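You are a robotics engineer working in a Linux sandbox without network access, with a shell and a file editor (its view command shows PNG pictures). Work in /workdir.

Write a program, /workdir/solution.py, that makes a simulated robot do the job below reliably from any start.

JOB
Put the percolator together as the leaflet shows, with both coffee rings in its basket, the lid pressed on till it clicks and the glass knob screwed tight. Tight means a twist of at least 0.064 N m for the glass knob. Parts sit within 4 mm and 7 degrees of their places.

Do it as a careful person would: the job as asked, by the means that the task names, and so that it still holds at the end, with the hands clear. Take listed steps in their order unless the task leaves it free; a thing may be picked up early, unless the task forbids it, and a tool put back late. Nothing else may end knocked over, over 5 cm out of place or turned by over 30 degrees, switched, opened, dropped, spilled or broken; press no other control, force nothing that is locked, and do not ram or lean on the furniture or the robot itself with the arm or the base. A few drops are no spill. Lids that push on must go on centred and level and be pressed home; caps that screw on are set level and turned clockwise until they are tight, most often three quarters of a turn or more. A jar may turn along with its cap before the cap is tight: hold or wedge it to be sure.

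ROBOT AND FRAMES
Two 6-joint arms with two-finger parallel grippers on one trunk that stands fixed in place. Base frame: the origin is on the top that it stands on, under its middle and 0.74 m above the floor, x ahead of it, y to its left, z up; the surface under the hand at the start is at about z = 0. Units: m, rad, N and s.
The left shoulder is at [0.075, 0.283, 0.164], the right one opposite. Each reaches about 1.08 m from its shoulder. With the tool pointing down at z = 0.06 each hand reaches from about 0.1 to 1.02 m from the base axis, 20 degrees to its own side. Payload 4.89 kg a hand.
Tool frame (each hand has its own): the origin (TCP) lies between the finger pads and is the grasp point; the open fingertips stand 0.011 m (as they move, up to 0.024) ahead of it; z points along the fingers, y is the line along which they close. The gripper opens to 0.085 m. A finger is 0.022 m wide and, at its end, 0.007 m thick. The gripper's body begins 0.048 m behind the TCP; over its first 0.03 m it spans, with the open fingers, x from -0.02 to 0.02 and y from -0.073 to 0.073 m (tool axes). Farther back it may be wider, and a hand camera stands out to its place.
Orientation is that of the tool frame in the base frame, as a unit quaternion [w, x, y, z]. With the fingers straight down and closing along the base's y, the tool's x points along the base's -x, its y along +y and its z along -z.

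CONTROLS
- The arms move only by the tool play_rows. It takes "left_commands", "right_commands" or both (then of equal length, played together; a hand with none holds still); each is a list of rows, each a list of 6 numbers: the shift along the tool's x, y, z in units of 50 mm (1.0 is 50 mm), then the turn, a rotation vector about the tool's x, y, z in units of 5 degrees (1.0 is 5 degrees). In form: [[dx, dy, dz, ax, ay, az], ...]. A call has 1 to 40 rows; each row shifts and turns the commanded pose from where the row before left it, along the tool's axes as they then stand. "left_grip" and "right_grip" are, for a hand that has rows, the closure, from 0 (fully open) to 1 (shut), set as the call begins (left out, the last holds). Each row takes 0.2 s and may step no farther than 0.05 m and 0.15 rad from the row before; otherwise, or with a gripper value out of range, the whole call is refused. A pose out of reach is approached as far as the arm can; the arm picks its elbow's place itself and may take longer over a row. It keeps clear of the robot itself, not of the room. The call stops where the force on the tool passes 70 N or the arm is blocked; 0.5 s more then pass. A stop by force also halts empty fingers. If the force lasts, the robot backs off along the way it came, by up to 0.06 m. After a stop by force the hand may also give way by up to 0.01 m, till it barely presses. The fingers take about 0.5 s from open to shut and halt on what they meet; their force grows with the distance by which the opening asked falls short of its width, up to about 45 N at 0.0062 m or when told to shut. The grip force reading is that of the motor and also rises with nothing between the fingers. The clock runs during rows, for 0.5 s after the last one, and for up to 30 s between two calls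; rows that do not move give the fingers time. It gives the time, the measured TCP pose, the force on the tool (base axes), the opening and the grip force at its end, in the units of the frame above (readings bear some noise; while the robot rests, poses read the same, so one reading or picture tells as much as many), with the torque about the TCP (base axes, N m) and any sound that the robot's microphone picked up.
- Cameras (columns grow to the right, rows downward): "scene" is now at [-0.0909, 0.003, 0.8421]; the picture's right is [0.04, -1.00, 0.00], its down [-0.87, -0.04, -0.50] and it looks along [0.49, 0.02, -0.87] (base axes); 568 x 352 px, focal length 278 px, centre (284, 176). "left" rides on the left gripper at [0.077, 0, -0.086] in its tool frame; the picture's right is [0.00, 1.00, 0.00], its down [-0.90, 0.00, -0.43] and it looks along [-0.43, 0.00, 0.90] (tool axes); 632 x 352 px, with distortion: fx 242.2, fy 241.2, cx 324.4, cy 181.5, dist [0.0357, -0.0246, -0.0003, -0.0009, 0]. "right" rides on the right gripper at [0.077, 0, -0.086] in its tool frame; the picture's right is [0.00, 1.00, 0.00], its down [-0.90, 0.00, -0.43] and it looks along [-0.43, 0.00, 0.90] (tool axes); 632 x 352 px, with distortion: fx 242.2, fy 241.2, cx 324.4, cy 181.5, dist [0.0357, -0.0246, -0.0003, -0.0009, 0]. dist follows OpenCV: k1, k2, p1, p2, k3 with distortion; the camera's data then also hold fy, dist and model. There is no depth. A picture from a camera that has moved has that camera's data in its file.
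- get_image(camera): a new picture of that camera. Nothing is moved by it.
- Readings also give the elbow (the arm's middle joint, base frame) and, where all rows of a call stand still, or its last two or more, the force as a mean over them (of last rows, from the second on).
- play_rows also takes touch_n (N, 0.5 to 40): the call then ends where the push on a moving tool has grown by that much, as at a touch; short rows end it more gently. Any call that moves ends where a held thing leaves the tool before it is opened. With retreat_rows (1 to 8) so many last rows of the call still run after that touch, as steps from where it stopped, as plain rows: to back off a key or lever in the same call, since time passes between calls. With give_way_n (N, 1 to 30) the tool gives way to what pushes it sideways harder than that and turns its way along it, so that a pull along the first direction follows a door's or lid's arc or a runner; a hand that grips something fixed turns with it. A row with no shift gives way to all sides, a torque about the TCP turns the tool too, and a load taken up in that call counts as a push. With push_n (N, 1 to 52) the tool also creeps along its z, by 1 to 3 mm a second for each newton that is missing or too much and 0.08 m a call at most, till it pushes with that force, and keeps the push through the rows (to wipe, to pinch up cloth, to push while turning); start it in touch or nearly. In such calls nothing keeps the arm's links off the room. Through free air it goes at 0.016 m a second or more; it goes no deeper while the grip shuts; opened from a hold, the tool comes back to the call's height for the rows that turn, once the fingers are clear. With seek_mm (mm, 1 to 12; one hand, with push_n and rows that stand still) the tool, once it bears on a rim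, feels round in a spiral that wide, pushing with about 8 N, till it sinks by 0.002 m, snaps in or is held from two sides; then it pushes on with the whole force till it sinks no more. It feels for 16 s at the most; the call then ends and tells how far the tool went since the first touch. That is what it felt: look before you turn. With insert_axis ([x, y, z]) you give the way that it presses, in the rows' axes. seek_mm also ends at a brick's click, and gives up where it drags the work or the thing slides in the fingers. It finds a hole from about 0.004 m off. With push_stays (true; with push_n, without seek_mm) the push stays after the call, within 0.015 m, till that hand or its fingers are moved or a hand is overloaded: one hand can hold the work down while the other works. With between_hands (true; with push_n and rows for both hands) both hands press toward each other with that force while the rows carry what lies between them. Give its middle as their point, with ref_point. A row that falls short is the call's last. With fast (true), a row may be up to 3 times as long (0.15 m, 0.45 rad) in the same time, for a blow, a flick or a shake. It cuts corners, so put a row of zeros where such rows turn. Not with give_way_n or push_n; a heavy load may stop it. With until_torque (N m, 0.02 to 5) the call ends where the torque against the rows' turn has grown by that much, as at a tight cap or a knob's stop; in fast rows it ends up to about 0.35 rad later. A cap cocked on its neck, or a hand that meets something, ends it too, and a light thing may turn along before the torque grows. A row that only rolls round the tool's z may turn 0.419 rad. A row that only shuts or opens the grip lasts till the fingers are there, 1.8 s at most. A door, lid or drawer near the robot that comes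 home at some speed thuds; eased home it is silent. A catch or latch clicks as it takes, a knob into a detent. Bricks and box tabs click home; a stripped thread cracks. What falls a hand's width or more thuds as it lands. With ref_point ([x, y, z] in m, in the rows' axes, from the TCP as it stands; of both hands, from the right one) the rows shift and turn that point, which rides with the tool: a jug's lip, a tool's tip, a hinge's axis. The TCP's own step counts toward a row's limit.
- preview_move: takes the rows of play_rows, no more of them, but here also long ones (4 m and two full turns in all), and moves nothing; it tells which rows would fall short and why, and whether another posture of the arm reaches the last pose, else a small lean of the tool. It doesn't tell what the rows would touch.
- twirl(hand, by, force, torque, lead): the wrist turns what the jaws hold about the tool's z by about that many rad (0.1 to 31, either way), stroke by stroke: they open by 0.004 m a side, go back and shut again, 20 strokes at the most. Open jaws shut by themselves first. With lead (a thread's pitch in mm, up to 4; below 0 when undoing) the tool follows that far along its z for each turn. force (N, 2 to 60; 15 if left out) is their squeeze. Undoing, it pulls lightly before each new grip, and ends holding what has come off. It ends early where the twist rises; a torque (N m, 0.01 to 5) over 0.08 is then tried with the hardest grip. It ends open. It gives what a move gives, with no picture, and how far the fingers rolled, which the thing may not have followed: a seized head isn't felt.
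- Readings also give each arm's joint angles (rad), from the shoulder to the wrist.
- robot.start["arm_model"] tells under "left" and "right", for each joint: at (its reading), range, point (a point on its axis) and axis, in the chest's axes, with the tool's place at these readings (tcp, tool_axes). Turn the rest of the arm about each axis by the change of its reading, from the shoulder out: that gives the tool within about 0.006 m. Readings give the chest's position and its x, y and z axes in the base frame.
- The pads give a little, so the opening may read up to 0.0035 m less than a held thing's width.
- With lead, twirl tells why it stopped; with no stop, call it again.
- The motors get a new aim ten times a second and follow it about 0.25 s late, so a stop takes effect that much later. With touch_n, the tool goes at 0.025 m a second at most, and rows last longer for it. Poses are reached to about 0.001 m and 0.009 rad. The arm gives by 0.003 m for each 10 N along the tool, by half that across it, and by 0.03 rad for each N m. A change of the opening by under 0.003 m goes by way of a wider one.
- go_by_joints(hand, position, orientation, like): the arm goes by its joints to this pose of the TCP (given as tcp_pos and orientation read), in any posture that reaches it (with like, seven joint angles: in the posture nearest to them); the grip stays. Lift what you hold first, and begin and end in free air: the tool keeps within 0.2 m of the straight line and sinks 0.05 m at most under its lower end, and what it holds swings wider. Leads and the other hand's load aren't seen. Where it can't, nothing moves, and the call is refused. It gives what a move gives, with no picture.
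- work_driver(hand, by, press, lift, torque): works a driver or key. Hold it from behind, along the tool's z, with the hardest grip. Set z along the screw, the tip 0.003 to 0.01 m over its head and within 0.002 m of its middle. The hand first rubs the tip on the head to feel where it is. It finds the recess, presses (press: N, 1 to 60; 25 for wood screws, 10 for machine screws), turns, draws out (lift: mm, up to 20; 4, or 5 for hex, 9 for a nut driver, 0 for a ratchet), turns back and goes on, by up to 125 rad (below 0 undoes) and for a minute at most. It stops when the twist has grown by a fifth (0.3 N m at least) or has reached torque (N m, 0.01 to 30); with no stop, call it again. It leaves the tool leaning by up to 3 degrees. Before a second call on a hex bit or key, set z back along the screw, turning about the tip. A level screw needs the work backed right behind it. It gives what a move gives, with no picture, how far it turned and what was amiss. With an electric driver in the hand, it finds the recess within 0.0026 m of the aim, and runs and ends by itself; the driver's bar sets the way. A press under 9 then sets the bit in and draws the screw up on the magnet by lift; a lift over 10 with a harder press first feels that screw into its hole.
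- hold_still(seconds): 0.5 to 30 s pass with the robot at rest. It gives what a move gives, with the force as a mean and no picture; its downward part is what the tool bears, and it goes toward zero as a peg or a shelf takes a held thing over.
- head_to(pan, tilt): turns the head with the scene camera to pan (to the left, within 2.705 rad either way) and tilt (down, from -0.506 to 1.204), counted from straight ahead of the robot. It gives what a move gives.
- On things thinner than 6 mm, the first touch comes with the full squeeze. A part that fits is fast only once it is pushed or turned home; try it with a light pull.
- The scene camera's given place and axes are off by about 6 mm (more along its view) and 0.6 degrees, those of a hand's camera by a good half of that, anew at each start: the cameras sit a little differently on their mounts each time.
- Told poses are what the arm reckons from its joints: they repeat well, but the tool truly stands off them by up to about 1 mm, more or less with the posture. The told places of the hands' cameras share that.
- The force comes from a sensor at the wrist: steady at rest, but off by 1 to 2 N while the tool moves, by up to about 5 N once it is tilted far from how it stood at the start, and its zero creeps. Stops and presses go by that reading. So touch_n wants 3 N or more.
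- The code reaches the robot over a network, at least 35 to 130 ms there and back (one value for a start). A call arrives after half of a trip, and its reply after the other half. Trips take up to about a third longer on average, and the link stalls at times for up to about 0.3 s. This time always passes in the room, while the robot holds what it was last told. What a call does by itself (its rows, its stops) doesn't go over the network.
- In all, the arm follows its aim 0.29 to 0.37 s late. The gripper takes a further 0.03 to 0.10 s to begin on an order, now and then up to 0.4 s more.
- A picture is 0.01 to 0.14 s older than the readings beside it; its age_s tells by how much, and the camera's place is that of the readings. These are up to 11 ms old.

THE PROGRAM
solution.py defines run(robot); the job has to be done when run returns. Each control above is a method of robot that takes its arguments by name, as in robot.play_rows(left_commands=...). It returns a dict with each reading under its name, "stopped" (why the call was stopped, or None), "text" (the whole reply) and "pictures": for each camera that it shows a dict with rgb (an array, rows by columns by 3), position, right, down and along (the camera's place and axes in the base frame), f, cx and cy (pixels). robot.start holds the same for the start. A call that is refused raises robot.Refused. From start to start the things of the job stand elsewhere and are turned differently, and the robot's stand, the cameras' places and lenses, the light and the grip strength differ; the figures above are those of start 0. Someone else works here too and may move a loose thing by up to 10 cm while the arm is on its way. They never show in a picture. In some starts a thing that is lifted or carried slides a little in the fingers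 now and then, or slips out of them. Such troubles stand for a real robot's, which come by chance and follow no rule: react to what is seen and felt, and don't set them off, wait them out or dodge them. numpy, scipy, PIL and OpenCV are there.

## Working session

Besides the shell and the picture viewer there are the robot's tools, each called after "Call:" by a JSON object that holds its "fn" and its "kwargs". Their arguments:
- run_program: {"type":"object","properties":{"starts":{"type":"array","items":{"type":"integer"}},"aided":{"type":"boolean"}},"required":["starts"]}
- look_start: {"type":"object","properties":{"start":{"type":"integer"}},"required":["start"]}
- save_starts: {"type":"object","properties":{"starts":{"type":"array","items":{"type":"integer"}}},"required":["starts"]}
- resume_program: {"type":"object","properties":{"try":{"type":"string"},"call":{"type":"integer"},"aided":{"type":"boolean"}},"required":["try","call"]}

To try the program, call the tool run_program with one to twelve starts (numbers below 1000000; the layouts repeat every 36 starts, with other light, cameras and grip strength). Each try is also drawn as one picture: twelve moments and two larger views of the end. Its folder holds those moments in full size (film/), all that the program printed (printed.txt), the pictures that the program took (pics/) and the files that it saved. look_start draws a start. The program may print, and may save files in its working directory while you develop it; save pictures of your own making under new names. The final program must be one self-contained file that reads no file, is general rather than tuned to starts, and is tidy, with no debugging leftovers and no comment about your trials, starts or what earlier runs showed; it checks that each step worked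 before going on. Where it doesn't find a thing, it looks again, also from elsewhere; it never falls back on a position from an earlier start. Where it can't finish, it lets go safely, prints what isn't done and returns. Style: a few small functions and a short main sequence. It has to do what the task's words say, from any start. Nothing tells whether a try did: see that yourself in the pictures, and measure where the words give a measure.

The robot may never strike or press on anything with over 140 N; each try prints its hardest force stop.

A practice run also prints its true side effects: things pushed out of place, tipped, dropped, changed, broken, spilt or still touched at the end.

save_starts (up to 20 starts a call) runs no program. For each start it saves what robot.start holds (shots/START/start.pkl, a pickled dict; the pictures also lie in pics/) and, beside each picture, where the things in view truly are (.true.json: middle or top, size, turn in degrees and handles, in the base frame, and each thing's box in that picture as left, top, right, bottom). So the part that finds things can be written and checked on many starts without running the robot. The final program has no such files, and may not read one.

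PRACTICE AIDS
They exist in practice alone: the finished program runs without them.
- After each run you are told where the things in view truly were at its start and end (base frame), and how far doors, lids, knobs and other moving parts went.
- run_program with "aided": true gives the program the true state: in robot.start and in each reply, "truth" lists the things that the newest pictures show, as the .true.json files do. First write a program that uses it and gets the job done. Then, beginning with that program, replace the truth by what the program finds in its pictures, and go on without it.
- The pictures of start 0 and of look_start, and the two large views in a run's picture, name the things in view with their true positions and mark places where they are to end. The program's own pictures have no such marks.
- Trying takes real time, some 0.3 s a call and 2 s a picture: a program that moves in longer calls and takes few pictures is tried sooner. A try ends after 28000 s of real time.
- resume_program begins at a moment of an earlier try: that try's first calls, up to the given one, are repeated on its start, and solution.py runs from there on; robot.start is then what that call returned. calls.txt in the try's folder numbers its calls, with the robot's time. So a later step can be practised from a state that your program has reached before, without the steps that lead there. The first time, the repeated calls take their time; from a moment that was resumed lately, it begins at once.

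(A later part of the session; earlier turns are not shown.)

```bash
cd /workdir; cat dev/p_head.py dev/p_motion.py
```

```text
"""Puts the percolator together: stem, spring, basket, two coffee rings, spreader, lid, knob."""
import re
from dataclasses import dataclass, replace
from itertools import product

import cv2
import numpy as np
from scipy.optimize import least_squares
from scipy.spatial.transform import Rotation


@dataclass(frozen=True)
class Shape:
    """What the cameras see of a round thing: circles (radius, height), its colour and how far in from the edge that shows."""
    colour: str
    inset: float
    outline: tuple
    holes: tuple = ()


@dataclass(frozen=True)
class Part:
    """Sizes of a part in m. Mouth, release and seat count from the table, other heights from the part's foot."""
    name: str
    radius: float
    height: float
    shape: Shape
    grasp: float = 0.0     # height of the TCP when it holds the part
    width: float = 0.0     # what the fingers close on
    gap: float = 0.0       # opening of the fingers on the way to it
    mouth: float = 0.0     # where its foot first meets the work
    release: float = 0.0   # where its foot is when the fingers let go
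    seat: float = 0.0      # where its foot ends up


POT = Part('pot', 0.0625, 0.160, Shape('blue', 0.002, ((0.0505, 0.160),)))
STEM = Part('stem', 0.040, 0.168, Shape('white', 0.008, ((0.0396, 0.004),)),
            0.160, 0.0066, 0.040, 0.162, 0.004, 0.004)
SPRING = Part('spring', 0.0068, 0.020, Shape('black', 0.003, ((0.0063, 0.001), (0.0063, 0.019))),
              0.033, 0.0137, 0.034, 0.172, 0.112, 0.068)
BASKET = Part('basket', 0.0395, 0.054, Shape('white', 0.002, ((0.040, 0.052),), ((0.0045, 0.052),)),
              0.060, 0.0133, 0.030, 0.172, 0.088, 0.088)
RING = Part('first ring', 0.029, 0.022, Shape('white', 0.008, ((0.0296, 0.019),), ((0.009, 0.021),)),
            0.031, 0.0590, 0.076, 0.172, 0.134, 0.092)
SECOND_RING = replace(RING, name='second ring', seat=0.114)
SPREADER = Part('spreader', 0.040, 0.022, Shape('white', 0.008, ((0.0413, 0.0088),), ((0.0045, 0.022),)),
                0.034, 0.0175, 0.038, 0.166, 0.136, 0.136)
LID = Part('lid', 0.0515, 0.038, Shape('blue', 0.010, ((0.0526, 0.0108),), ((0.011, 0.038),)),
           0.051, 0.0398, 0.060, 0.162, 0.153, 0.152)
KNOB = Part('knob', 0.016, 0.033, Shape('white', 0.008, ((0.0163, 0.010), (0.0145, 0.026))),
            0.0385, 0.0320, 0.056, 0.190, 0.1877, 0.183)
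LEAFLET_ORDER = (STEM, SPRING, BASKET, RING, SECOND_RING, SPREADER, LID, KNOB)

STEM_TIP = Shape('bright', 0.002, ((0.0033, 0.172),))
BASKET_RIM = Shape('bright', 0.002, ((0.040, 0.142),))
SHOWS_ON_TOP = {STEM: STEM_TIP, SPRING: STEM_TIP, BASKET: BASKET_RIM, RING: BASKET_RIM, SECOND_RING: BASKET_RIM,
                SPREADER: Shape('bright', 0.008, ((0.0413, 0.1448),)),
                LID: Shape('blue', 0.010, ((0.0526, 0.1628),), ((0.011, 0.190),)),
                KNOB: Shape('bright', 0.008, ((0.0163, 0.194), (0.0145, 0.210)))}

UP = np.array([0.0, 0.0, 1.0])
STILL = [0.0] * 6
FULL_OPENING = 0.085
CAMERA_AT = np.array([0.077, 0.0, -0.086])
CAMERA_AXES = np.array([[0.0, 1.0, 0.0], [-0.90296, 0.0, -0.42972], [-0.42972, 0.0, 0.90296]])
TRUNK = (np.zeros(2), 0.06, 1.0)
CRUISE = 0.285           # what hangs lowest passes over the leaflet at this height
HOVER = 0.22             # and over the pot at this one
UPRIGHT_REACH = 0.255    # nearer to its base an arm reaches the table only with the hand leaning
SLIDE = 0.013            # allowance for a part that slides along the fingers
LOOK_PAST = 0.06         # the TCP stands this far past a thing's axis to put the camera over it


class Trouble(Exception):
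    """A step that could not be done."""


def at(xy, z):
    return np.array([xy[0], xy[1], z])


def heading(angle):
    return np.array([np.cos(angle), np.sin(angle)])


def distance(a, b):
    return float(np.hypot(a[0] - b[0], a[1] - b[1]))


def circle(count=90):
    angles = np.linspace(0, 2 * np.pi, count, endpoint=False)
    return np.stack([np.cos(angles), np.sin(angles), 0 * angles], 1)


def handle(pot):
    """The upright cylinder (xy, radius, height) that holds the pot with its handle, whichever way that points."""
    return pot, 0.11, 0.19


def facing(yaw, lean=0.0):
    """Tool axes for fingers down and the camera behind them; lean swings the wrist forward."""
    return Rotation.from_euler('yz', [lean, yaw]).as_matrix() @ np.diag([-1.0, 1.0, -1.0])


def turn_between(a, b):
    return Rotation.from_matrix(a.T @ b).as_rotvec()


# ---------------------------------------------------------------- moving

class Arm:
    """One arm, moved by poses (position, axes) in the base frame."""

    def __init__(self, robot, side):
        self.robot, self.side, self.reading = robot, side, robot.start
        self.sign = 1 if side == 'left' else -1
        self.base = np.array(robot.start['arm_model'][side]['point'][0][:2])
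        self.aim, self.load, self.mount, self.heard = self.pose(), None, np.zeros(6), ''

    def read(self, name):
        return self.reading[f'{self.side}_{name}']

    def pose(self):
        return np.array(self.read('tcp_pos')), Rotation.from_quat(np.roll(self.read('orientation'), -1)).as_matrix()

    def polar(self, xy):
        d = np.array(xy[:2]) - self.base
        return np.arctan2(d[1], d[0]), np.hypot(*d)

    def middle_yaw(self, xy):
        """The yaw at which the wrist is in the middle of its range over that place."""
        angle, r = self.polar(xy)
        return angle + self.sign * np.arcsin(0.133 / max(r, UPRIGHT_REACH))

    def yaw(self):
        joints, y = self.read('joint angles'), self.aim[1][:, 1]
        rough = self.sign * (joints[6] - joints[0])
        return rough + (np.arctan2(-y[0], y[1]) - rough + np.pi) % (2 * np.pi) - np.pi

    def lean(self):
        return np.arctan2(self.aim[1][2, 0], -self.aim[1][2, 2])

    def look(self):
        return View(self.robot.get_image(camera=self.side)['pictures'][self.side], self.pose(), self.mount)

    def steps(self, poses, step, turn_step=0.14):
        """The way from the aim through the poses, in short steps."""
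        way = [self.aim]
        for goal, goal_axes in poses:
            p, axes = way[-1]
            turn = turn_between(axes, goal_axes)
            n = int(max(np.linalg.norm(goal - p) / step, np.linalg.norm(turn) / turn_step)) + 1
            way += [(p + (goal - p) * t, axes @ Rotation.from_rotvec(turn * t).as_matrix()) for t in np.arange(1, n + 1) / n]
        return way

    def rows(self, poses, *sizes):
        way = self.steps(poses, *sizes)
        return [np.append(axes.T @ (q - p) / 0.05, np.degrees(turn_between(axes, then)) / 5).tolist()
                for (p, axes), (q, then) in zip(way, way[1:])]

    def play(self, rows, **options):
        self.reading = self.robot.play_rows(**{f'{self.side}_commands': rows}, **options)
        self.heard += ' '.join(re.findall('heard.*', self.reading['text']))
        return self.reading['stopped']

    def reaches(self, poses):
        reply = self.robot.preview_move(**{f'{self.side}_commands': self.rows(poses, 0.5, 1.5)})
        return 'fall short' not in reply['text']

    def follow(self, poses, step=0.04, **options):
        """Goes through the poses; tells whether it arrived."""
        rows = self.rows(poses, step) + [STILL]
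        stopped = any(self.play(rows[i:i + 40], **options) for i in range(0, len(rows), 40))
        (p, axes), (goal, goal_axes) = self.pose(), poses[-1]
        aligned, off = np.linalg.norm(turn_between(axes, goal_axes)) < 0.025, np.linalg.norm(p - goal)
        self.aim = (p if stopped or off > 0.002 else goal, goal_axes if aligned else axes)
        return not stopped and aligned and off < 0.007

    def move(self, p, axes=None, **options):
        return self.follow([(np.array(p, float), self.aim[1] if axes is None else axes)], **options)

    def feel(self, p):
        """Moves slowly; tells whether it met something before p."""
        return not self.move(p, step=0.005, touch_n=4)

    def line_up(self, p, axes):
        """Comes to p along the fingers in short steps, correcting what the joints leave off."""
        for back in (0.009, 0.006, 0.003, 0.0):
            goal = p - back * axes[:, 2]
            self.move(goal, axes)
            q, now = self.pose()
            if back:
                self.aim = (goal + 0.7 * (q - goal), axes @ Rotation.from_rotvec(0.4 * turn_between(axes, now)).as_matrix())

    def grip(self, opening):
        self.play([STILL], **{f'{self.side}_grip': float(np.clip(1 - opening / FULL_OPENING, 0, 1))})
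        return self.read('opening')

    def holds(self):
        return self.load is not None and abs(self.read('opening') - self.load.width) < 0.004 and self.read('grasp_force') > 5

    def cruise(self):
        return CRUISE + (self.load.grasp if self.load else 0.03)

    def route(self, p, yaw, lean=0.0, height=None):
        """Up, round the arm's own base and clear of the trunk, then down to p."""
        (start, axes), height = self.aim, height or self.cruise()
        first = np.array([*self.polar(start), max(start[2], height), self.yaw(), self.lean()])
        last = np.array([*self.polar(p), max(p[2], height), yaw, lean])
        first[1], last[1] = max(first[1], UPRIGHT_REACH), max(last[1], UPRIGHT_REACH)
        poses = [(at(self.base + first[1] * heading(first[0]), first[2]), axes)]
        for t in np.linspace(0, 1, 7)[1:]:
            angle, r, z, *turn = first + t * (last - first)
            xy = self.base + r * heading(angle)
            xy *= max(1.0, min(0.16, np.hypot(*p[:2])) / np.hypot(*xy))
            poses.append((at(xy, z), facing(*turn)))
        return poses + [(np.array(p, float), facing(yaw, lean))]

    def travel(self, p, yaw, lean=0.0, height=None):
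        *way, last = self.route(p, yaw, lean, height)
        return self.follow(way) and self.follow([last], step=0.025)

    def park(self):
        spot = at(self.base + 0.42 * heading(self.sign * -0.15), self.cruise() + 0.045)
        if np.linalg.norm(self.aim[0] - spot) > 0.01:
            self.follow(self.route(spot, self.middle_yaw(spot)))


def tool_spheres(opening):
    """Balls (x, y, z, radius in the tool frame) that cover the hand and its camera."""
    half = opening / 2
    side = [(0, half + 0.006, 0.012, 0.012), (0, half + 0.007, -0.008, 0.014),
            (0, half / 2 + 0.028, -0.032, 0.02), (0, 0.055, -0.062, 0.022)]
    body = [(0, 0, -0.09, 0.045), (0, 0, -0.15, 0.045), (0, 0, -0.21, 0.06), (0.077, 0, -0.098, 0.034)]
    return np.array(side + [(x, -y, z, r) for x, y, z, r in side] + body)


def gaps(points, obstacles):
    """Distance of each point from the nearest of the upright cylinders (xy, radius, height)."""
    xy, radius, height = map(np.array, zip(*obstacles))
    beside, above = np.linalg.norm(points[:, None, :2] - xy, axis=2) - radius, points[:, 2:] - height
    return np.hypot(np.maximum(beside, 0), np.maximum(above, 0)).min(1)


def clearance(p, axes, opening, obstacles):
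    """Least gap round the hand at that pose."""
    balls = tool_spheres(opening)
    return float(np.min(gaps(p + balls[:, :3] @ axes.T, obstacles) - balls[:, 3]))


def grasp_pose(part, xy, axes):
    """TCP position at which the fingertips are as deep on the part as in an upright grasp."""
    return at(xy, part.grasp - 0.022) - 0.022 * axes[:, 2]


def hand_room(part, xy, axes, obstacles):
    """Least gap round the hand on its last stretch to the part."""
    return min(clearance(grasp_pose(part, xy, axes) - back * axes[:, 2], axes, part.gap, obstacles) for back in (0, 0.06, 0.12))


def plan_grasp(arm, part, xy, obstacles, pot, tried):
    """Yaw and lean that the arm reaches, with room round the hand. Near its base or the leaflet the hand has to lean."""
    angle, r = arm.polar(xy)
    middle = arm.middle_yaw(xy)
    yaws = middle + np.arange(-2.6, 2.7, 0.2)
    upright = [(yaw, 0.0) for yaw in yaws if r > UPRIGHT_REACH - 0.05]
    leaning = product(angle + np.array([0, -0.35, 0.35]), (0.25, 0.42, 0.58, 0.72)) if r < UPRIGHT_REACH else product(yaws, (-0.4, 0.4))

    def cost(choice):
        yaw, lean = choice
        tight = max(0.025 - hand_room(part, xy, facing(yaw, lean), obstacles), 0)
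        near_handle = max(0.01 - hand_room(part, xy, facing(yaw, lean), [handle(pot)]), 0)
        awkward = abs(lean) + abs(yaw - angle) if lean else 0.2 * abs(yaw - middle)
        return 100 * tight + 40 * near_handle + awkward + sum(max(1 - abs(yaw - t), 0) for t in tried)

    for choices, least_room, count in ((upright, 0.0, 5), (leaning, -0.008, 12)):
        roomy = [choice for choice in choices if hand_room(part, xy, facing(*choice), obstacles) > least_room]
        for yaw, lean in sorted(roomy, key=cost)[:count]:
            axes = facing(yaw, lean)
            p = grasp_pose(part, xy, axes)
            if arm.reaches(arm.route(p - 0.18 * axes[:, 2], yaw, lean) + [(p - 0.006 * UP, axes)]):
                return yaw, lean
    return None


def carry_height(arm, p, yaw, lean, obstacles):
    """The least height of the TCP at which the hand and what it holds pass all things on the way to p."""
    part = arm.load
    foot = part.radius * circle(12) - part.grasp * UP
    for height in part.grasp + np.array([0.03, 0.05, 0.075, HOVER]):
        way = [pose for pose in arm.steps(arm.route(p, yaw, lean, height), 0.02) if distance(pose[0], arm.aim[0]) > 0.005]
        if all(clearance(q, axes, part.gap, obstacles) > 0.015 and gaps(q + foot, obstacles).min() > 0.018 for q, axes in way):
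            return height
    return arm.cruise()
```

```bash
cd /workdir; cat dev/p_task.py
```

```text
# ---------------------------------------------------------------- the job

SURVEY = ((0.1, 0.40, -1.6), (-0.45, 0.42, -1.6), (-1.0, 0.33, -1.2), (-0.75, 0.55, 0.0), (-0.2, 0.42, 2.6))
SEARCH = 0.0015 * np.array([(0, 0), (1, 0), (-1, 0), (0, 1), (0, -1), (2, 0), (-2, 0)])
TIGHT = 0.1      # N m on the knob, with a margin for the sensor


class Bench:
    """The two arms and what they know of the things on the table."""

    def __init__(self, robot):
        self.arms = [Arm(robot, side) for side in ('right', 'left')]
        self.on_table = [POT, *LEAFLET_ORDER]
        self.views, self.leaflet, self.found, self.doubts = [], [], {}, []
        self.helper = None      # an arm that does not reach the pot and hands parts on by way of the table

    def make_way(self, arm):
        for other in self.arms:
            if other is not arm:
                other.park()

    def obstacles(self, but=None):
        return self.leaflet + [(xy, part.radius, part.height) for part, xy in self.found.items() if part is not but]

    def in_the_way(self):
        return self.obstacles() + [handle(xy) for part, xy in self.found.items() if part is POT]

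    def doubt(self, part):
        self.doubts.append((part.shape, self.found.pop(part)))

    def read_views(self):
        self.leaflet = find_leaflet(self.views)
        self.found = locate(self.views, self.on_table, self.leaflet + [TRUNK], self.doubts)

    def survey(self, *needed):
        """Looks over the table with both hands, and again from other places until the needed things are found."""
        self.views = []
        for shift in (0.0, 0.25, -0.25):
            for arm in self.arms:
                self.make_way(arm)
                for angle, r, turn in SURVEY:
                    xy = arm.base + (r + 0.15 * shift) * heading(arm.sign * (angle + shift))
                    arm.follow(arm.route(at(xy, arm.cruise()), arm.sign * (angle + turn - 2 * shift)))
                    self.views.append(arm.look())
            self.read_views()
            if all(part in self.found for part in needed):
                return
        raise Trouble('cannot find the ' + ' and the '.join(part.name for part in needed if part not in self.found))


def calibration_poses(bench, arm, xy):
    """Those of the poses round a thing, high and low and from four sides, that the arm can take."""
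    poses = [(at(xy + past * heading(yaw), z), yaw) for yaw in arm.middle_yaw(xy) + np.radians([-135, -45, 45, 135])
             for past, z in ((LOOK_PAST, 0.37), (0.0, 0.25), (LOOK_PAST, 0.255))]
    return [(p, yaw) for p, yaw in poses if clearance(p, facing(yaw), FULL_OPENING, bench.leaflet) > 0.01
            and arm.reaches(arm.route(p, yaw))]


def calibrate(bench, arm):
    """Finds how the hand's camera sits on its mount, from pictures of one round thing taken from all sides."""
    for _ in range(3):
        bench.make_way(arm)
        for part in (POT, LID, RING, SECOND_RING, SPREADER):
            poses = calibration_poses(bench, arm, bench.found[part]) if part in bench.found else []
            if len(poses) >= 7:
                break
        views = [arm.look() for p, yaw in poses if arm.follow(arm.route(p, yaw))]
        if len(views) >= 6:
            places = [sight(view, part.shape, bench.found[part], 0.035)[1] for view in views]
            if measure(views, part.shape, places, arm.mount)[0] > 0.15:
                return
        arm.mount[:] = 0
        bench.survey(POT)
    raise Trouble(f'cannot calibrate the {arm.side} camera')


def work_yaw(bench, arm, part):
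    """A yaw at which the arm can bring the part over the pot and down into it, or None."""
    pot = bench.found[POT]
    for turn in (2.7, 2.2, 1.7, 1.2, 0.6, 0.0) if part is KNOB else arm.sign * np.array([0, 0.5, -0.5, 1.0, -1.0, 1.6, -1.6]):
        yaw = arm.middle_yaw(pot) + turn
        over, axes = at(pot + LOOK_PAST * heading(yaw), part.grasp + HOVER), facing(yaw)
        down = [(at(pot, part.grasp + z), axes) for z in (0.2, part.release - SLIDE)]
        if min(clearance(p, axes, part.gap, bench.leaflet) for p in (over, down[-1][0])) > 0.005 \
                and arm.reaches(arm.route(over, yaw, height=part.grasp + CRUISE) + down):
            return yaw
    return None


def approach(arm, part, xy, yaw, lean):
    """Comes down on the part in stages and looks at each; gives its exact place, or None if it did not stay there."""
    axes = facing(yaw, lean)
    for back, slack in ((0.18, 0.025), (0.09, 0.006), (0.04, 0.004)):
        p = grasp_pose(part, xy, axes) - back * axes[:, 2]
        arrived = arm.travel(p, yaw, lean) if back > 0.1 else not arm.feel(p)
        seen = pinpoint(arm.look(), part.shape, xy, least=0.1)
        if not arrived or seen is None or distance(seen, xy) > slack:
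            return None
        xy = seen if back > 0.05 else xy
    return xy


def grasp(arm, part, xy, yaw, lean):
    """Closes the fingers on the part and lifts it a little; gives how far it sits off the TCP along the tool's x, or None."""
    arm.grip(part.gap)
    xy, axes = approach(arm, part, xy, yaw, lean), facing(yaw, lean)
    if xy is None:
        return None
    p = grasp_pose(part, xy, axes)
    arm.line_up(p - 0.025 * axes[:, 2], axes)
    if arm.feel(p) and np.linalg.norm(arm.pose()[0] - p) > 0.004:
        return None
    arm.grip(0)
    arm.load, offset = part, (at(xy, p[2]) - arm.pose()[0]) @ axes[:, 0]
    if not arm.holds():
        arm.load = None
        arm.grip(part.gap)
        return None
    arm.move(p + 0.03 * UP, step=0.015)
    return offset


def take(bench, part, tried):
    """Picks the part up with the nearest arm that can; gives the arm and the part's offset in its fingers, or None."""
    if part not in bench.found or POT not in bench.found:
        bench.survey(POT, part)
    xy, offset = bench.found[part], None
    for arm in sorted(bench.arms, key=lambda arm: (arm is bench.helper, distance(arm.base, xy))):
        bench.make_way(arm)
        plan = plan_grasp(arm, part, xy, bench.obstacles(but=part), bench.found[POT], tried)
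        if plan:
            tried.append(plan[0])
            offset = grasp(arm, part, xy, *plan)
            break
    if offset is None:
        bench.doubt(part)
        return None
    bench.on_table.remove(part)
    del bench.found[part]
    return arm, offset


def let_go(arm):
    arm.grip(min(arm.load.width + 0.012, 0.064))
    arm.load, (p, axes) = None, arm.aim
    arm.move(p - 0.05 * axes[:, 2], step=0.02)


def free_spots(bench, arm):
    """Places near the hand with room round them, from which an upright hand can take the held part to the pot."""
    spots = grid((0.12, -0.5), (0.48, 0.5), 0.02).reshape(-1, 3)[:, :2]
    cost = 10 * np.maximum(0.05 + arm.load.radius - room(spots, bench.in_the_way() + [(TRUNK[0], 0.13, 1.0)]), 0)
    for user in bench.arms if arm is bench.helper else [arm]:
        cost += 20 * np.maximum(abs(np.linalg.norm(spots - user.base, axis=1) - 0.48) - 0.19, 0)
    return spots[np.argsort(cost + np.linalg.norm(spots - arm.aim[0][:2], axis=1))[:30]]


def set_down(bench, arm):
    """Stands the held part on a free spot, by the lowest way that there is."""
    part, (angle, _), lean, obstacles, ways = arm.load, arm.polar(arm.aim[0]), arm.lean(), bench.in_the_way(), []
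    for xy in free_spots(bench, arm):
        yaw = arm.yaw() + arm.polar(xy)[0] - angle
        p = grasp_pose(part, xy, facing(yaw, lean))
        if hand_room(part, xy, facing(yaw, lean), obstacles) > 0.005:
            ways.append((carry_height(arm, p + 0.03 * UP, yaw, lean, obstacles), xy, p, yaw))
    for height, xy, p, yaw in sorted(ways, key=lambda way: way[0] > part.grasp + 0.1):
        if arm.holds() and arm.reaches(arm.route(p - SLIDE * UP, yaw, lean, height)):
            if arm.travel(p + 0.03 * UP, yaw, lean, height) and arm.feel(p - SLIDE * UP) and arm.holds():
                bench.found[part] = xy
                break
    if part not in bench.found and arm.holds():
        raise Trouble(f'no free spot for the {part.name}')
    bench.on_table.append(part)
    let_go(arm)


def hover(bench, arm):
    """Carries the held part to the pot, measures the pot from there and stops over its axis; gives the yaw, or None."""
    part = arm.load
    for _ in range(4):
        pot, yaw = bench.found[POT], work_yaw(bench, arm, part)
        if yaw is None:
            bench.helper = arm
            return None
        p = at(pot + LOOK_PAST * heading(yaw), part.grasp + HOVER)
        if not arm.travel(p, yaw, height=carry_height(arm, p, yaw, 0.0, bench.in_the_way())) or not arm.holds():
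            return None
        seen = pinpoint(arm.look(), SHOWS_ON_TOP[LID] if part is KNOB else POT.shape, pot)
        if seen is None:
            bench.survey(POT)
            bench.make_way(arm)
        else:
            bench.found[POT] = seen
            if distance(seen, pot) < 0.008:
                return yaw if arm.move(at(seen, part.grasp + part.mouth + 2 * SLIDE)) and arm.holds() else None
    return None


def press_lid(arm):
    """Pushes the lid down; tells whether it has clicked and has not sprung open since."""
    for push in (22, 32):
        arm.play([STILL] * 10, push_n=push)
        arm.aim = (arm.pose()[0], arm.aim[1])
        if re.search('snap|click', arm.heard.split('pop')[-1]):
            return True
    return False


def regrip(arm, xy):
    """Takes hold again of a part that slipped out of the fingers straight into its place."""
    part = arm.load
    arm.move(at(xy, part.grasp + HOVER))
    arm.grip(part.width + 0.012)
    arm.feel(at(xy, part.grasp + part.release))
    arm.grip(0)
    return arm.holds()


def insert(bench, arm, yaw, offset):
    """Lowers the held part into its place, trying close by where it catches; tells whether it got there."""
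    part, pot, axes, arm.heard = arm.load, bench.found[POT], facing(yaw), ''
    falls = part.release > part.seat + SLIDE
    for shift in SEARCH:
        xy = pot + axes[:2, :2] @ (shift - (offset, 0))
        arm.line_up(at(xy, part.grasp + part.mouth + SLIDE), axes)
        if falls and arm.holds() and pinpoint(arm.look(), POT.shape, pot, 0.006, 0.12) is None:
            return False
        touched = arm.feel(at(xy, part.grasp + part.release - (0 if falls else SLIDE)))
        if not arm.holds():
            return falls or regrip(arm, xy) and (part is not LID or press_lid(arm))
        if not (touched or falls):
            return False
        if arm.pose()[0][2] < part.grasp + part.release + SLIDE and (part is not LID or press_lid(arm)):
            return True
    return False


def roll(arm, angle, rows, **options):
    """Turns the hand clockwise about its fingers; tells whether a rising twist ended that."""
    stop = arm.play([[0, 0, 0, 0, 0, np.degrees(angle / rows) / 5]] * rows + [STILL] * 3, **options)
    arm.aim = arm.pose()
    return 'torque' in (stop or '')


def tighten(arm, slack):
    """Turns on in small steps until the knob sits on its stop; tells whether the twist is enough."""
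    for _ in range(7):
        roll(arm, 0.05, 1, push_n=16, push_stays=True)
        twist = arm.read('wrist_torque')[2] - slack
        if twist > 1.6 * TIGHT:
            break
    return twist > TIGHT


def screw_knob(arm):
    """Turns the knob in strokes, pushing down, until the twist rises; tells whether it is tight."""
    turned, yaw, (p, axes) = 0.0, arm.yaw(), arm.aim
    sweep = next((sweep for sweep in np.arange(5.3, 0.9, -0.7)
                  if arm.reaches([(p, facing(yaw - (sweep + 0.35) * t / 4)) for t in range(1, 5)])), 0.9)
    while turned < 14 and arm.holds():
        arm.play([STILL] * 3, push_n=12)
        before, slack = arm.read('joint angles')[6], arm.read('wrist_torque')[2]
        resisted = roll(arm, sweep, 37, push_n=12, until_torque=TIGHT)
        turned += max(abs(arm.read('joint angles')[6] - before), 0.5)
        if resisted and turned > 8 and tighten(arm, slack):
            return True
        p = at(arm.aim[0], KNOB.grasp + np.interp(turned, [0, 9.4], [KNOB.release, KNOB.seat]))
        arm.grip(KNOB.width + 0.012)
        arm.travel(p + 0.012 * UP, yaw, height=p[2] + 0.012)
        arm.line_up(p, axes)
        arm.grip(0)
    return False


def sits_right(bench, arm, part, yaw):
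    """Looks for what should now show at the top of the pot, on its axis. Spring and rings sink out of the way."""
    pot, low = bench.found[POT], max(0.235, arm.aim[0][2])
    for past, z in ((0.0, low), (0.02, low + 0.02), (LOOK_PAST, low + 0.03)):
        arm.follow(arm.route(at(pot + past * heading(yaw), z), yaw, height=z))
        if pinpoint(arm.look(), SHOWS_ON_TOP[part], pot, 0.005, 0.4) is not None:
            return True
    return False


def fit_part(bench, part):
    """Takes the part and puts it in its place; where that goes wrong, stands it on the table and begins again."""
    tried = []
    for _ in range(10):
        taken = take(bench, part, tried)
        if taken is None:
            continue
        arm, offset = taken
        yaw = hover(bench, arm) if abs(arm.lean()) < 0.1 else None
        if yaw is not None and insert(bench, arm, yaw, offset) and (part is not KNOB or screw_knob(arm)):
            let_go(arm)
            if not sits_right(bench, arm, part, yaw):
                raise Trouble(f'the {part.name} does not sit right')
            return
        set_down(bench, arm)
    raise Trouble(f'cannot get the {part.name} into its place')


def clear_hands(bench):
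    for arm in bench.arms:
        try:
            if arm.load:
                set_down(bench, arm)
            arm.park()
        except (Trouble, arm.robot.Refused) as trouble:
            print(f'The {arm.side} hand is not clear: {trouble}')


def run(robot):
    bench, to_do = Bench(robot), list(LEAFLET_ORDER)
    try:
        bench.survey(POT)
        for arm in bench.arms:
            calibrate(bench, arm)
        bench.read_views()
        while to_do:
            fit_part(bench, to_do[0])
            to_do.pop(0)
        print('The percolator is put together.')
    except (Trouble, robot.Refused) as trouble:
        print(f'Stopped: {trouble}. Not in place: ' + ', '.join(part.name for part in to_do))
    clear_hands(bench)
```

```bash
cd /workdir; cat dev/p_vision.py
```

```text
# ---------------------------------------------------------------- seeing

def ramp(value, low, high):
    return np.clip((value - low) / (high - low), 0, 1)


def sample(image, pixels):
    return cv2.remap(image, pixels.astype(np.float32), None, cv2.INTER_LINEAR, borderValue=np.nan)


class View:
    """A picture from a hand's camera, split by the parts' colours: where each shows, and a picture that falls off at its edges."""

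    def __init__(self, lens, tool_pose, mount):
        self.lens, self.tool_pose, self.mount = lens, tool_pose, mount
        red, green, blue = np.moveaxis(cv2.GaussianBlur(lens['rgb'].astype(np.float32), (0, 0), 0.7), 2, 0) + 8
        tint, light = np.log(blue / red), np.log(red * green * blue) / 3
        table = self.on_table()
        lit = table & (light > np.percentile(light[table], 40))
        wood = lit & (tint < np.percentile(tint[lit], 10) + 0.3)
        tint, light, wood_ratio = tint - np.median(tint[wood]), light - np.median(light[wood]), np.median((blue / red)[wood])
        self.edges = dict(white=blue - wood_ratio * red, blue=(blue - red) / 2, black=-red / 2, bright=red)
        self.colours = dict(wood=ramp(tint, 0.7, 0.45) * ramp(light, -1.3, -0.9),
                            white=ramp(tint - 0.4 * np.minimum(light, 0), 0.1, 0.3) * ramp(tint, 1.2, 1.0) * ramp(light, -0.9, -0.5),
                            blue=ramp(tint, 0.8, 1.1), bright=ramp(light, -2.0, -1.0),
                            black=ramp(light - cv2.GaussianBlur(light, (0, 0), 12), -0.1, -0.4))

    def pose(self):
        """Where the camera is and its right, down and along, with the calibrated error of its mount."""
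        tcp, tool = self.tool_pose
        axes = CAMERA_AXES @ tool.T
        return tcp + tool @ CAMERA_AT + self.mount[:3] @ axes, Rotation.from_rotvec(self.mount[3:]).as_matrix() @ axes

    def on_table(self):
        """The pixels that look toward the part of the table where the things stand."""
        lens, (eye, axes) = self.lens, self.pose()
        rows, columns = np.indices(lens['rgb'].shape[:2])
        rays = np.dstack([columns - lens['cx'], rows - lens['cy'], 0 * rows + lens['f']]) @ axes
        x, y, _ = np.moveaxis(eye - rays * eye[2] / np.minimum(rays[..., 2:], -1), 2, 0)
        return (abs(x - 0.3) < 0.35) & (abs(y) < 0.58)

    def project(self, points):
        lens, (eye, axes) = self.lens, self.pose()
        x, y, depth = np.moveaxis((points - eye) @ axes.T, -1, 0)
        x, y = np.clip([x, y] / np.maximum(depth, 1e-3), -1.6, 1.6)
        (k1, k2, p1, p2, k3), s = lens['dist'], x * x + y * y
        grow = 1 + s * (k1 + s * (k2 + s * k3)) + 2 * (p1 * y + p2 * x)
        return np.stack([lens['f'] * (x * grow + p2 * s) + lens['cx'], lens['fy'] * (y * grow + p1 * s) + lens['cy']], -1)


def grid(low, high, step):
    return np.stack(np.meshgrid(np.arange(low[0], high[0], step), np.arange(low[1], high[1], step), [0.0]), -1)[:, :, 0]


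def likeness(view, shape, places):
    """For each place of a grid, how well (0 to 1) the picture shows that shape standing there."""
    step, (radius, z) = places[0, 1, 0] - places[0, 0, 0], np.mean(shape.outline, 0)
    pixels = view.project(places + z * UP)
    reach = int((radius + 0.012) / step) + 1
    dy, dx = np.mgrid[-reach:reach + 1, -reach:reach + 1] * step
    r = np.hypot(dx, dy) + 1e-9

    def mean(image, ring_radius, factor=1.0):
        ring = np.exp(-((r - ring_radius) / 0.0015) ** 2)
        return cv2.filter2D(np.nan_to_num(image), -1, np.float32(ring * factor / ring.sum()), borderType=cv2.BORDER_CONSTANT)

    gy, gx = np.gradient(sample(view.edges[shape.colour], pixels), np.float32(1000 * step))
    gx, gy = np.array([gx, gy]) * np.hypot(gx, gy) / (gx * gx + gy * gy + 6)
    inner, edge, outer = (-mean(gx, at_r, dx / r) - mean(gy, at_r, dy / r) for at_r in (radius - 0.006, radius, radius + 0.006))
    score = ramp(edge - 0.25 * (np.maximum(inner, 0) + np.maximum(outer, 0)), 0, 1)
    score *= ramp(mean(sample(view.colours[shape.colour], pixels), radius - shape.inset), 0.1, 0.7)
    if z < 0.06:
        score *= ramp(mean(sample(view.colours['wood'], pixels), radius + 0.009), 0.3, 0.8)
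    return score


def sight(view, shape, xy, reach):
    """The best likeness within reach of xy, and its place."""
    half = reach + shape.outline[0][0] + 0.015
    places = grid(xy - half, xy + half, 0.0015)
    score = likeness(view, shape, places) * (room(places, [(xy, reach, 0)]) < 0)
    return score.max(), places.reshape(-1, 3)[score.argmax(), :2]


def outline(view, shape, xy):
    """Points of the shape's silhouette and holes, counted from its foot, and their directions off the material."""
    out, circles, eye = circle(), np.array(shape.outline), view.pose()[0]
    spread = (out[:, :2] @ (xy - eye[:2]) + circles[:, :1]) / (eye[2] - circles[:, 1:])
    r, z = np.concatenate([circles[spread.argmax(0)]] + [np.tile(hole, (len(out), 1)) for hole in shape.holes]).T
    return r[:, None] * np.tile(out, (1 + len(shape.holes), 1)) + z[:, None] * UP, np.concatenate([out] + [-out] * len(shape.holes))


def trace(view, shape, points, out, band):
    """The edge pixels within band of where the points should show, the edges' normals and their weights."""
    pixels = view.project(points)
    along = view.project(points + 1e-3 * np.cross(UP, out)) - pixels
    normals = along[:, ::-1] * [-1, 1] / (np.linalg.norm(along, axis=1, keepdims=True) + 1e-9)
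    steps = np.arange(-band - 0.75, band + 0.76, 0.25)
    strip = sample(view.edges[shape.colour], pixels[:, None] + steps[:, None] * normals[:, None])
    slope = np.maximum(np.nan_to_num(strip[:, :-4] - strip[:, 4:]), 0)
    best, peak = slope.argmax(1), slope.max(1)
    crest = np.maximum(slope - 0.8 * peak[:, None], 0) * (abs(np.arange(slope.shape[1]) - best[:, None]) <= 4) + 1e-9
    clear = (best > 0) & (best < slope.shape[1] - 1) & np.isfinite(strip).all(1)
    return pixels + (crest @ steps[2:-2] / crest.sum(1))[:, None] * normals, normals, clear * peak / (peak + 4)


def measure(views, shape, places, mount=None):
    """Fits the shape's outline to the pictures, from a rough place for each, and with it the mount if that is given.

    Returns the share of the outline that the worst picture bears out, and the place."""
    slack = np.array([0.001] + ([] if mount is None else [0.01] * 3 + [0.02] * 3))
    guess = np.concatenate([np.mean(places, 0), 0 * slack])
    for band in (3, 2, 2):
        outlines = [outline(view, shape, xy) for view, xy in zip(views, places)]
        traces = [trace(view, shape, at(xy, 0) + points, out, band) for view, xy, (points, out) in zip(views, places, outlines)]

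        def misses(guess):
            if mount is not None:
                mount[:] = guess[3:]
            return [((view.project(at(guess, 0) + points + guess[2] * out) - pixels) * normals).sum(1)
                    for view, (points, out), (pixels, normals, _) in zip(views, outlines, traces)]

        weights = np.array([weight for *_, weight in traces])
        guess = least_squares(lambda g: np.append(weights * misses(g), g[2:] / slack), guess,
                              loss='soft_l1', f_scale=0.3, x_scale=0.001).x
        places, borne_out = [guess[:2]] * len(views), weights * (np.abs(misses(guess)) < 1)
    return borne_out[:, :len(circle())].mean(1).min(), places[0]


def pinpoint(view, shape, xy, reach=0.025, least=0.2):
    """The exact place of the shape if the picture shows it within reach of xy, else None."""
    score, peak = sight(view, shape, xy, reach)
    return max((measure([view], shape, [start]) for start in (peak, xy)), key=lambda fit: fit[0])[1] if score > least else None


def has_rod(views, xy):
    """Whether a thin rod stands on that place."""
    contrasts = []
    for view in views:
        across = np.cross(UP, at(xy, 0) - view.pose()[0])
        points = at(xy, 0) + np.linspace(0.035, 0.15, 24)[:, None, None] * UP
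        strip = sample(view.edges['bright'], view.project(points + np.linspace(-0.009, 0.009, 19)[:, None] * across / np.linalg.norm(across)))
        sides = strip[:, :-12] + strip[:, 12:]
        contrasts.append(np.median(np.nan_to_num(abs(2 * strip[:, 6:-6] / sides - 1)), 0).max())
    return np.median(contrasts) > 0.06


def find_leaflet(views):
    """The standing leaflet as upright cylinders (xy, radius, height), from the edges of the side that faces the robot."""
    def side(y, rise, forward=0.0):
        return np.stack(np.broadcast_arrays(0.0965 * (rise - 1) - forward, y, 0.265 * rise), -1)

    along, rise = np.linspace(-0.2, 0.2, 9), np.linspace(0.1, 0.7, 4)
    inside = np.concatenate([side(along, 0.04), side(-0.2, rise), side(0.2, rise)])
    outside = np.concatenate([side(along, 0.0, 0.012), side(-0.222, rise), side(0.222, rise)])
    places, fits = grid((0.45, -0.3), (0.8, 0.3), 0.01).reshape(-1, 1, 3), []
    for yaw in np.radians(np.arange(-30, 31, 3)):
        turn = Rotation.from_euler('z', yaw)
        score = 0
        for view in views:
            paper, beside = (sample(view.colours['white'], view.project(places + turn.apply(p))) for p in (inside, outside))
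            score += np.nan_to_num(paper - beside).mean(1)
        fits.append((score.max(), turn, places[score.argmax(), 0]))
    _, turn, middle = max(fits, key=lambda fit: fit[0])
    return [((middle + turn.apply([x, y, 0]))[:2], 0.02, 0.265 * min(1.0, (0.1165 - abs(x)) / 0.0965))
            for x in np.linspace(-0.08, 0.08, 5) for y in np.linspace(-0.195, 0.195, 17)]


def room(xy, obstacles):
    """Distance of places on the table from the nearest of the cylinders."""
    return np.min([np.linalg.norm(xy[..., :2] - centre, axis=-1) - radius for centre, radius, _ in obstacles], 0)


def locate(views, wanted, obstacles, doubts):
    """Where the wanted parts stand, as far as the pictures agree; the clearest claims its place first."""
    places = grid((-0.14, -0.68), (0.76, 0.68), 0.0025)
    free, found = room(places, obstacles) > 0, {}
    each = {shape: np.array([cv2.dilate(likeness(view, shape, places), np.ones((3, 3))) for view in views])
            for shape in {part.shape for part in wanted}}
    scores = {shape: np.sort(each[shape], 0)[-3:].mean(0) for shape in each}
    for shape, xy in doubts:
        if shape in scores:
            scores[shape][room(places, [(xy, 0.015, 0)]) < 0] *= 0.6
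    while len(found) < len(wanted):
        part = max((part for part in wanted if part not in found), key=lambda part: (scores[part.shape] * free).max())
        score = scores[part.shape] * free
        cell = np.unravel_index(score.argmax(), score.shape)
        if score[cell] < 0.25:
            break
        best = [view for view, its in zip(views, each[part.shape]) if its[cell] > 0.6 * score[cell]]
        _, xy = measure(best, part.shape, [sight(view, part.shape, places[cell][:2], 0.01)[1] for view in best])
        away = room(places, [(places[cell][:2], part.radius + 0.025, 0)]) > 0
        if part in (STEM, SPREADER) and has_rod(best, xy) != (part is STEM):
            scores[part.shape] *= away
        else:
            found[part], free = xy, free & away
    return found
```

```bash
cd /workdir; ls runs | tail -14; python dev/rep.py 027 2>&1 | cut -c1-220 | head -120; cat dev/proxy.py
```

```text
026_start48
026_start57
027_start40
027_start49
027_start5
027_start50
027_start51
027_start52
027_start53
027_start54
027_start55
027_start56
027_start58
027_start60
027_start40 | locates | 3 | setdowns | 3 | #205 t=324.3 [first ring]>hover>travel [0.1222, 0.1523, 0.2507] w=0.0 ['heard: thud'] the held thing left the tool; the commanded  | #205 hover left -> None
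027_start49 | locates | 4 | setdowns | 2 | #176 t=293.8 [basket]>set_down>travel [0.3654, 0.3995, 0.0905] w=0.0  the held thing left the tool; the commanded p | #209 see approach basket h 0.101 s 0.01 q 0.10 NONE err [6.
027_start5 | locates | 3 | setdowns | 2 | #135 see approach spring h 0.075 s 0.00 q 0.05 NONE err [34.7, -137.0] z 0.0 tilt 0 | #135 take spring -> None
027_start50 | locates | 3 | setdowns | 2 | #147 take spring -> None
027_start51 | locates | 2 | setdowns | 2 | #152 insert left -> False tcp [0.2723, -0.0268, 0.1886] 
027_start52 | locates | 2 | setdowns | 2
027_start53 | locates | 2 | setdowns | 2
027_start54 | locates | 3 | setdowns | 5 | #197 t=337.5 [basket]>hover>travel [0.3168, 0.3497, 0.2716] w=0.0  the held thing left the tool; the commanded p | #197 hover left -> None
027_start55 | locates | 2 | setdowns | 4
027_start56 | locates | 4 | setdowns | 3 | #114 t=200.6 [stem]>hover>travel [0.3531, -0.0478, 0.3802] w=0.0 ['heard: thud'] the held thing left the tool; the commanded p | #114 hover left -> None | #265 see approach ring
027_start58 | locates | 2 | setdowns | 0 | Stopped: no free spot for the spring. Not in place: spring, basket, first ring, second ring, spreader, lid, knob
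027_start60 | locates | 3 | setdowns | 1 | #234 take second ring -> None
approach basket 44 s min 0.42 med 0.75 q min 0.170 x 0.2±0.5 (1.5) y -0.1±0.8 (2.6)
approach knob 48 s min 0.65 med 0.78 q min 0.650 x -0.1±0.5 (1.1) y 0.0±0.4 (1.2)
approach lid 36 s min 0.81 med 0.86 q min 0.710 x -0.2±0.4 (1.2) y -0.1±0.5 (0.9)
approach ring 86 s min 0.41 med 0.68 q min 0.270 x 0.3±0.8 (4.1) y -0.0±0.7 (1.8)
approach spreader 54 s min 0.33 med 0.83 q min 0.420 x -0.0±0.4 (1.3) y 0.0±0.5 (1.5)
approach spring 56 s min 0.50 med 0.66 q min 0.660 x 0.1±0.4 (1.3) y -0.0±0.6 (1.2)
approach stem 42 s min 0.49 med 0.64 q min 0.540 x 0.2±0.5 (1.7) y -0.1±0.6 (1.4)
calib  24 s min 12.00 med 12.00 q min 0.490 x 0.0±0.0 (0.0) y 0.0±0.0 (0.0)
hover lid 11 s min 0.68 med 0.77 q min 0.570 x 0.2±0.3 (0.6) y 0.1±0.4 (0.8)
hover pot 79 s min 0.46 med 0.66 q min 0.380 x 0.0±0.5 (1.5) y 0.0±0.6 (1.1)
insert pot 33 s min 0.24 med 0.30 q min 0.360 x -0.2±0.5 (0.8) y 0.2±0.4 (1.1)
knob torque z 11 s min 0.11 med 0.31 q min 0.221 x 0.0±0.0 (0.0) y 0.0±0.0 (0.0)
sits_right basket 33 s min 0.85 med 0.90 q min 0.690 x 0.1±0.4 (0.8) y 0.0±0.5 (1.0)
sits_right knob 11 s min 0.65 med 0.69 q min 0.690 x 0.4±0.3 (1.2) y -0.1±0.4 (0.8)
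sits_right lid 11 s min 0.66 med 0.81 q min 0.610 x -0.3±0.3 (0.7) y -0.1±0.4 (0.6)
sits_right spreader 11 s min 0.89 med 0.93 q min 0.880 x -0.2±0.4 (1.3) y 0.1±0.4 (1.2)
sits_right stem 23 s min 0.85 med 0.89 q min 0.890 x 0.9±0.3 (1.4) y -0.0±0.5 (1.1)


# ---------------------------------------------------------------- DEV ONLY
import pickle as _pk, sys as _sys, builtins as _bi, traceback as _tb
_run = run
_LOG = open('log.txt', 'w')
_SHORT = lambda n: n.split()[-1].replace('plate', 'spreader')
_P = [None]
def _log(*a, **k):
    _bi.print(*a, **k, file=_LOG); _LOG.flush()
def print(*a, **k):
    _log(*a, **k); _bi.print(*a, **k)
def _true(name, near):
    c = []
    for t in _P[0].truth:
        if _SHORT(t['name']) == name:
            xy = np.array(t['centre'][:2])
            if name == 'pot': xy = xy - 0.0147 * heading(np.radians(t['yaw']))
            c.append((distance(xy, near), xy, t))
    return min(c, key=lambda e: e[0])[1:] if c else (None, None)
def _fmt(x):
    if isinstance(x, np.ndarray): return str(np.round(x, 4).tolist())
    if isinstance(x, (float, np.floating)): return '%.4g' % x
    if isinstance(x, Part): return x.name
    if isinstance(x, Arm): return x.side
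    if isinstance(x, dict): return '{' + ', '.join(_fmt(k) + ':' + _fmt(v) for k, v in x.items()) + '}'
    if isinstance(x, (tuple, list)): return '(' + ', '.join(_fmt(v) for v in x) + ')'
    return str(x)
def _wrap(name):
    f = globals()[name]
    def g(*a, **k):
        n0 = _P[0].n; r = f(*a, **k)
        arms = [x for x in a if isinstance(x, Arm)]
        extra = ''
        if name in ('insert', 'screw_knob', 'press_lid'): extra = f" tcp {arms[0].read('tcp_pos')} torque {arms[0].read('wrist_torque')}"
        if name == 'set_down': extra = f" at {arms[0].read('tcp_pos')} top {max(e['r'][arms[0].side + '_tcp_pos'][2] for e in _P[0].trace if e['n'] > n0):.3f}"
        if name == 'calibrate': extra = f" mount {_fmt(arms[0].mount * 1000)}"
        _log(f'#{_P[0].n} {name}', *[_fmt(x) for x in a if isinstance(x, (Part, Arm))], '->', _fmt(r) + extra)
        return r
    globals()[name] = g
for _n in ('locate', 'plan_grasp', 'take', 'hover', 'insert', 'press_lid', 'screw_knob', 'sits_right', 'set_down', 'calibrate', 'regrip', 'tighten'): _wrap(_n)
_pinpoint, _measure = pinpoint, measure
def pinpoint(view, shape, xy0, reach=0.025, least=0.2):
    r = _pinpoint(view, shape, xy0, reach, least); s, f = sight(view, shape, xy0, reach)
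    name = next((_SHORT(p.name) for p in (POT,) + LEAFLET_ORDER if p.shape is shape), None) or next(_SHORT(p.name) for p in LEAFLET_ORDER if SHOWS_ON_TOP[p] is shape)
    xy, t = _true(name, xy0); f = f if r is None else r
    err = '' if xy is None else f"err {_fmt(np.round(view.tool_pose[1][:2, :2].T @ (f - xy) * 1000, 1))} z {t['foot_top_z'][0]} tilt {t['tilt']}"
    _log(f"   #{_P[0].n} see {_sys._getframe(1).f_code.co_name} {name} h {view.tool_pose[0][2]:.3f} s {s:.2f} q {_measure([view], shape, [f])[0]:.2f} {'NONE' if r is None else 'shift %.1f' % (1000 * distance(r, xy0))} {err}")
    return r
def measure(views, shape, feet, mount=None):
    r = _measure(views, shape, feet, mount)
    if mount is not None: _log('   calib views', len(views), 'q %.2f' % r[0], 'foot', _fmt(r[1]), 'true', _fmt(_true('pot', r[1])[0]))
    return r
class _Proxy:
    def __init__(s, r):
        s._r, s.start, s.Refused, s.n, s.last, s.trace, s.truth = r, r.start, r.Refused, 0, r.start, [], []
    def __getattr__(s, name):
        def call(**k):
            f = _sys._getframe(1); stack = []
            while f and f.f_code.co_name != 'run':
                p = f.f_locals.get('part')
                stack.append(f.f_code.co_name + (f'[{p.name}]' if hasattr(p, 'name') and f.f_code.co_name == 'fit_part' else '')); f = f.f_back
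            where = '>'.join(x for x in reversed(stack) if not x.startswith(('<', 'play', 'follow')) and x != 'g')
            r = getattr(s._r, name)(**k); s.n += 1
            if name == 'get_image':
                s.truth = r.get('truth') or []
                pic = dict(r['pictures'][k['camera']]); pic['rgb'] = cv2.imencode('.png', pic['rgb'])[1]
                _pk.dump(dict(pic=pic, truth=r.get('truth'), where=where, tag=where, side=k['camera'], mount=_sys._getframe(1).f_locals['self'].mount.copy(),
                              state={a: b for a, b in s.last.items() if a != 'pictures'}), open(f'p{s.n:04d}.pkl', 'wb'))
            elif name != 'preview_move':
                s.last = r
                side = 'left' if 'left_commands' in k or k.get('hand') == 'left' else 'right'
                heard = [l for l in r['text'].split('\n') if l.startswith('heard')]
                s.trace.append(dict(n=s.n, where=where, side=side, r={a: b for a, b in r.items() if a not in ('pictures', 'text')}, heard=heard))
                if heard or r['stopped']:
                    _log(f"   #{s.n} t={r['t']} {where} {r[side + '_tcp_pos']} w={r[side + '_opening']} {heard or ''} {(r['stopped'] or '').split('): ')[-1][:45]}")
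            return r
        return call
def run(robot):
    p = _P[0] = _Proxy(robot)
    try:
        _run(p)
    except Exception:
        _log(_tb.format_exc()); raise
    finally:
        _pk.dump(p.trace, open('trace.pkl', 'wb'))
```

```bash
cd /workdir; tail -40 runs/027_start58/log.txt | cut -c1-200; cat runs/027_start58/printed.txt | tail
```

```text
#22 locate -> {basket:[0.3975, 0.261], spreader:[0.1269, -0.1163], first ring:[0.4132, 0.1603], second ring:[0.2693, 0.4593], lid:[0.3181, -0.3449], knob:[0.0931, -0.2756], stem:[0.1964, 0.1821], spri
   calib views 12 q 0.66 foot [0.2973, -0.0063] true [0.2971, -0.006]
#59 calibrate right -> None mount [4.357, -1.8278, -5.5143, 2.6516, -2.0738, -2.7758]
   calib views 12 q 0.63 foot [0.2975, -0.0063] true [0.2971, -0.006]
#96 calibrate left -> None mount [2.2211, 0.9967, -4.4877, 3.2588, -2.0546, -6.6427]
#96 locate -> {first ring:[0.4159, 0.157], spreader:[0.1237, -0.1211], second ring:[0.2711, 0.46], basket:[0.3994, 0.2593], lid:[0.3134, -0.3489], pot:[0.2972, -0.0062], stem:[0.1931, 0.1809], knob:[0
#97 plan_grasp left stem -> (-0.5553, 0)
   #101 see approach stem h 0.340 s 0.59 q 0.61 shift 1.3 err [-0.1, 0.4] z 0.0 tilt 0
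   #103 see approach stem h 0.250 s 0.64 q 0.63 shift 0.1 err [-0.2, 0.3] z 0.0 tilt 0
   #105 see approach stem h 0.201 s 0.63 q 0.61 shift 0.2 err [-0.3, 0.5] z 0.0 tilt 0
#112 take stem -> (left, -0.0002145)
   #116 see hover pot h 0.379 s 0.67 q 0.63 shift 0.4 err [-0.6, 0.2] z 0.0 tilt 0
#117 hover left -> -0.7868
   #122 t=205.3 fit_part[stem]>insert>feel>move [0.2981, -0.0065, 0.1706] w=0.0069  the force on the tool changed by as much as w
#122 insert left -> True tcp [0.2981, -0.0065, 0.1706] torque [-0.07, -0.04, -0.01]
   #126 see sits_right stem h 0.236 s 0.90 q 0.91 shift 0.3 err [0.2, -0.3] z 0.004 tilt 0
#126 sits_right left stem -> True
#128 plan_grasp left spring -> (-1.865, 0.42)
   #132 see approach spring h 0.196 s 0.74 q 0.76 shift 1.4 err [-0.5, -0.1] z 0.0 tilt 0
   #134 see approach spring h 0.113 s 0.73 q 0.71 shift 0.3 err [-0.3, 0.2] z 0.0 tilt 0
   #136 see approach spring h 0.067 s 0.72 q 0.76 shift 0.3 err [-0.1, 0.4] z 0.0 tilt 0
#143 take spring -> (left, 0.008262)
Stopped: no free spot for the spring. Not in place: spring, basket, first ring, second ring, spreader, lid, knob
The left hand is not clear: no free spot for the spring
Stopped: no free spot for the spring. Not in place: spring, basket, first ring, second ring, spreader, lid, knob
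The left hand is not clear: no free spot for the spring
```

```bash
cd /workdir; sed -n '140,150p;200,215p' runs/027_start58/calls.txt | cut -c1-260; wc -l runs/027_start58/calls.txt; grep '#96 locate' runs/027_start58/log.txt; ls runs/027_start58 | head -8; cat dev/vt.py
```

```text
140 229.9 s play_rows
141 232.0 s play_rows
142 233.1 s play_rows
143 234.5 s play_rows
143 runs/027_start58/calls.txt
#96 locate -> {first ring:[0.4159, 0.157], spreader:[0.1237, -0.1211], second ring:[0.2711, 0.46], basket:[0.3994, 0.2593], lid:[0.3134, -0.3489], pot:[0.2972, -0.0062], stem:[0.1931, 0.1809], knob:[0.0873, -0.2811], spring:[0.0132, 0.2659]}
calls.txt
film
film.png
log.txt
p0003.pkl
p0005.pkl
p0007.pkl
p0009.pkl
import sys; sys.path.insert(0,'/workdir/dev')
from data import *
exec(open('/workdir/dev/p_head.py').read()); exec(open('/workdir/dev/p_motion.py').read()); exec(open('/workdir/dev/p_vision.py').read())
np.set_printoptions(precision=2,suppress=True,linewidth=170)
def tool(st,s): return np.array(st[s+'_tcp_pos']),Rotation.from_quat(np.roll(st[s+'_orientation'],-1)).as_matrix()
def view(d,mount=None): return View(d['pic'],tool(d['state'],d['side']),np.zeros(6) if mount is None else mount)
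MOUNTS=pickle.load(open('/workdir/dev/mounts.pkl','rb'))
def truths(ds):
    T={}
    for d in ds:
        for t in d['truth']:
            n=short(t['name']); c=potxy(t) if n=='pot' else np.array(t['centre'][:2])
            if not any(np.hypot(*(c-o))<.01 for o in T.setdefault(n,[])): T[n].append(c)
    return T
```

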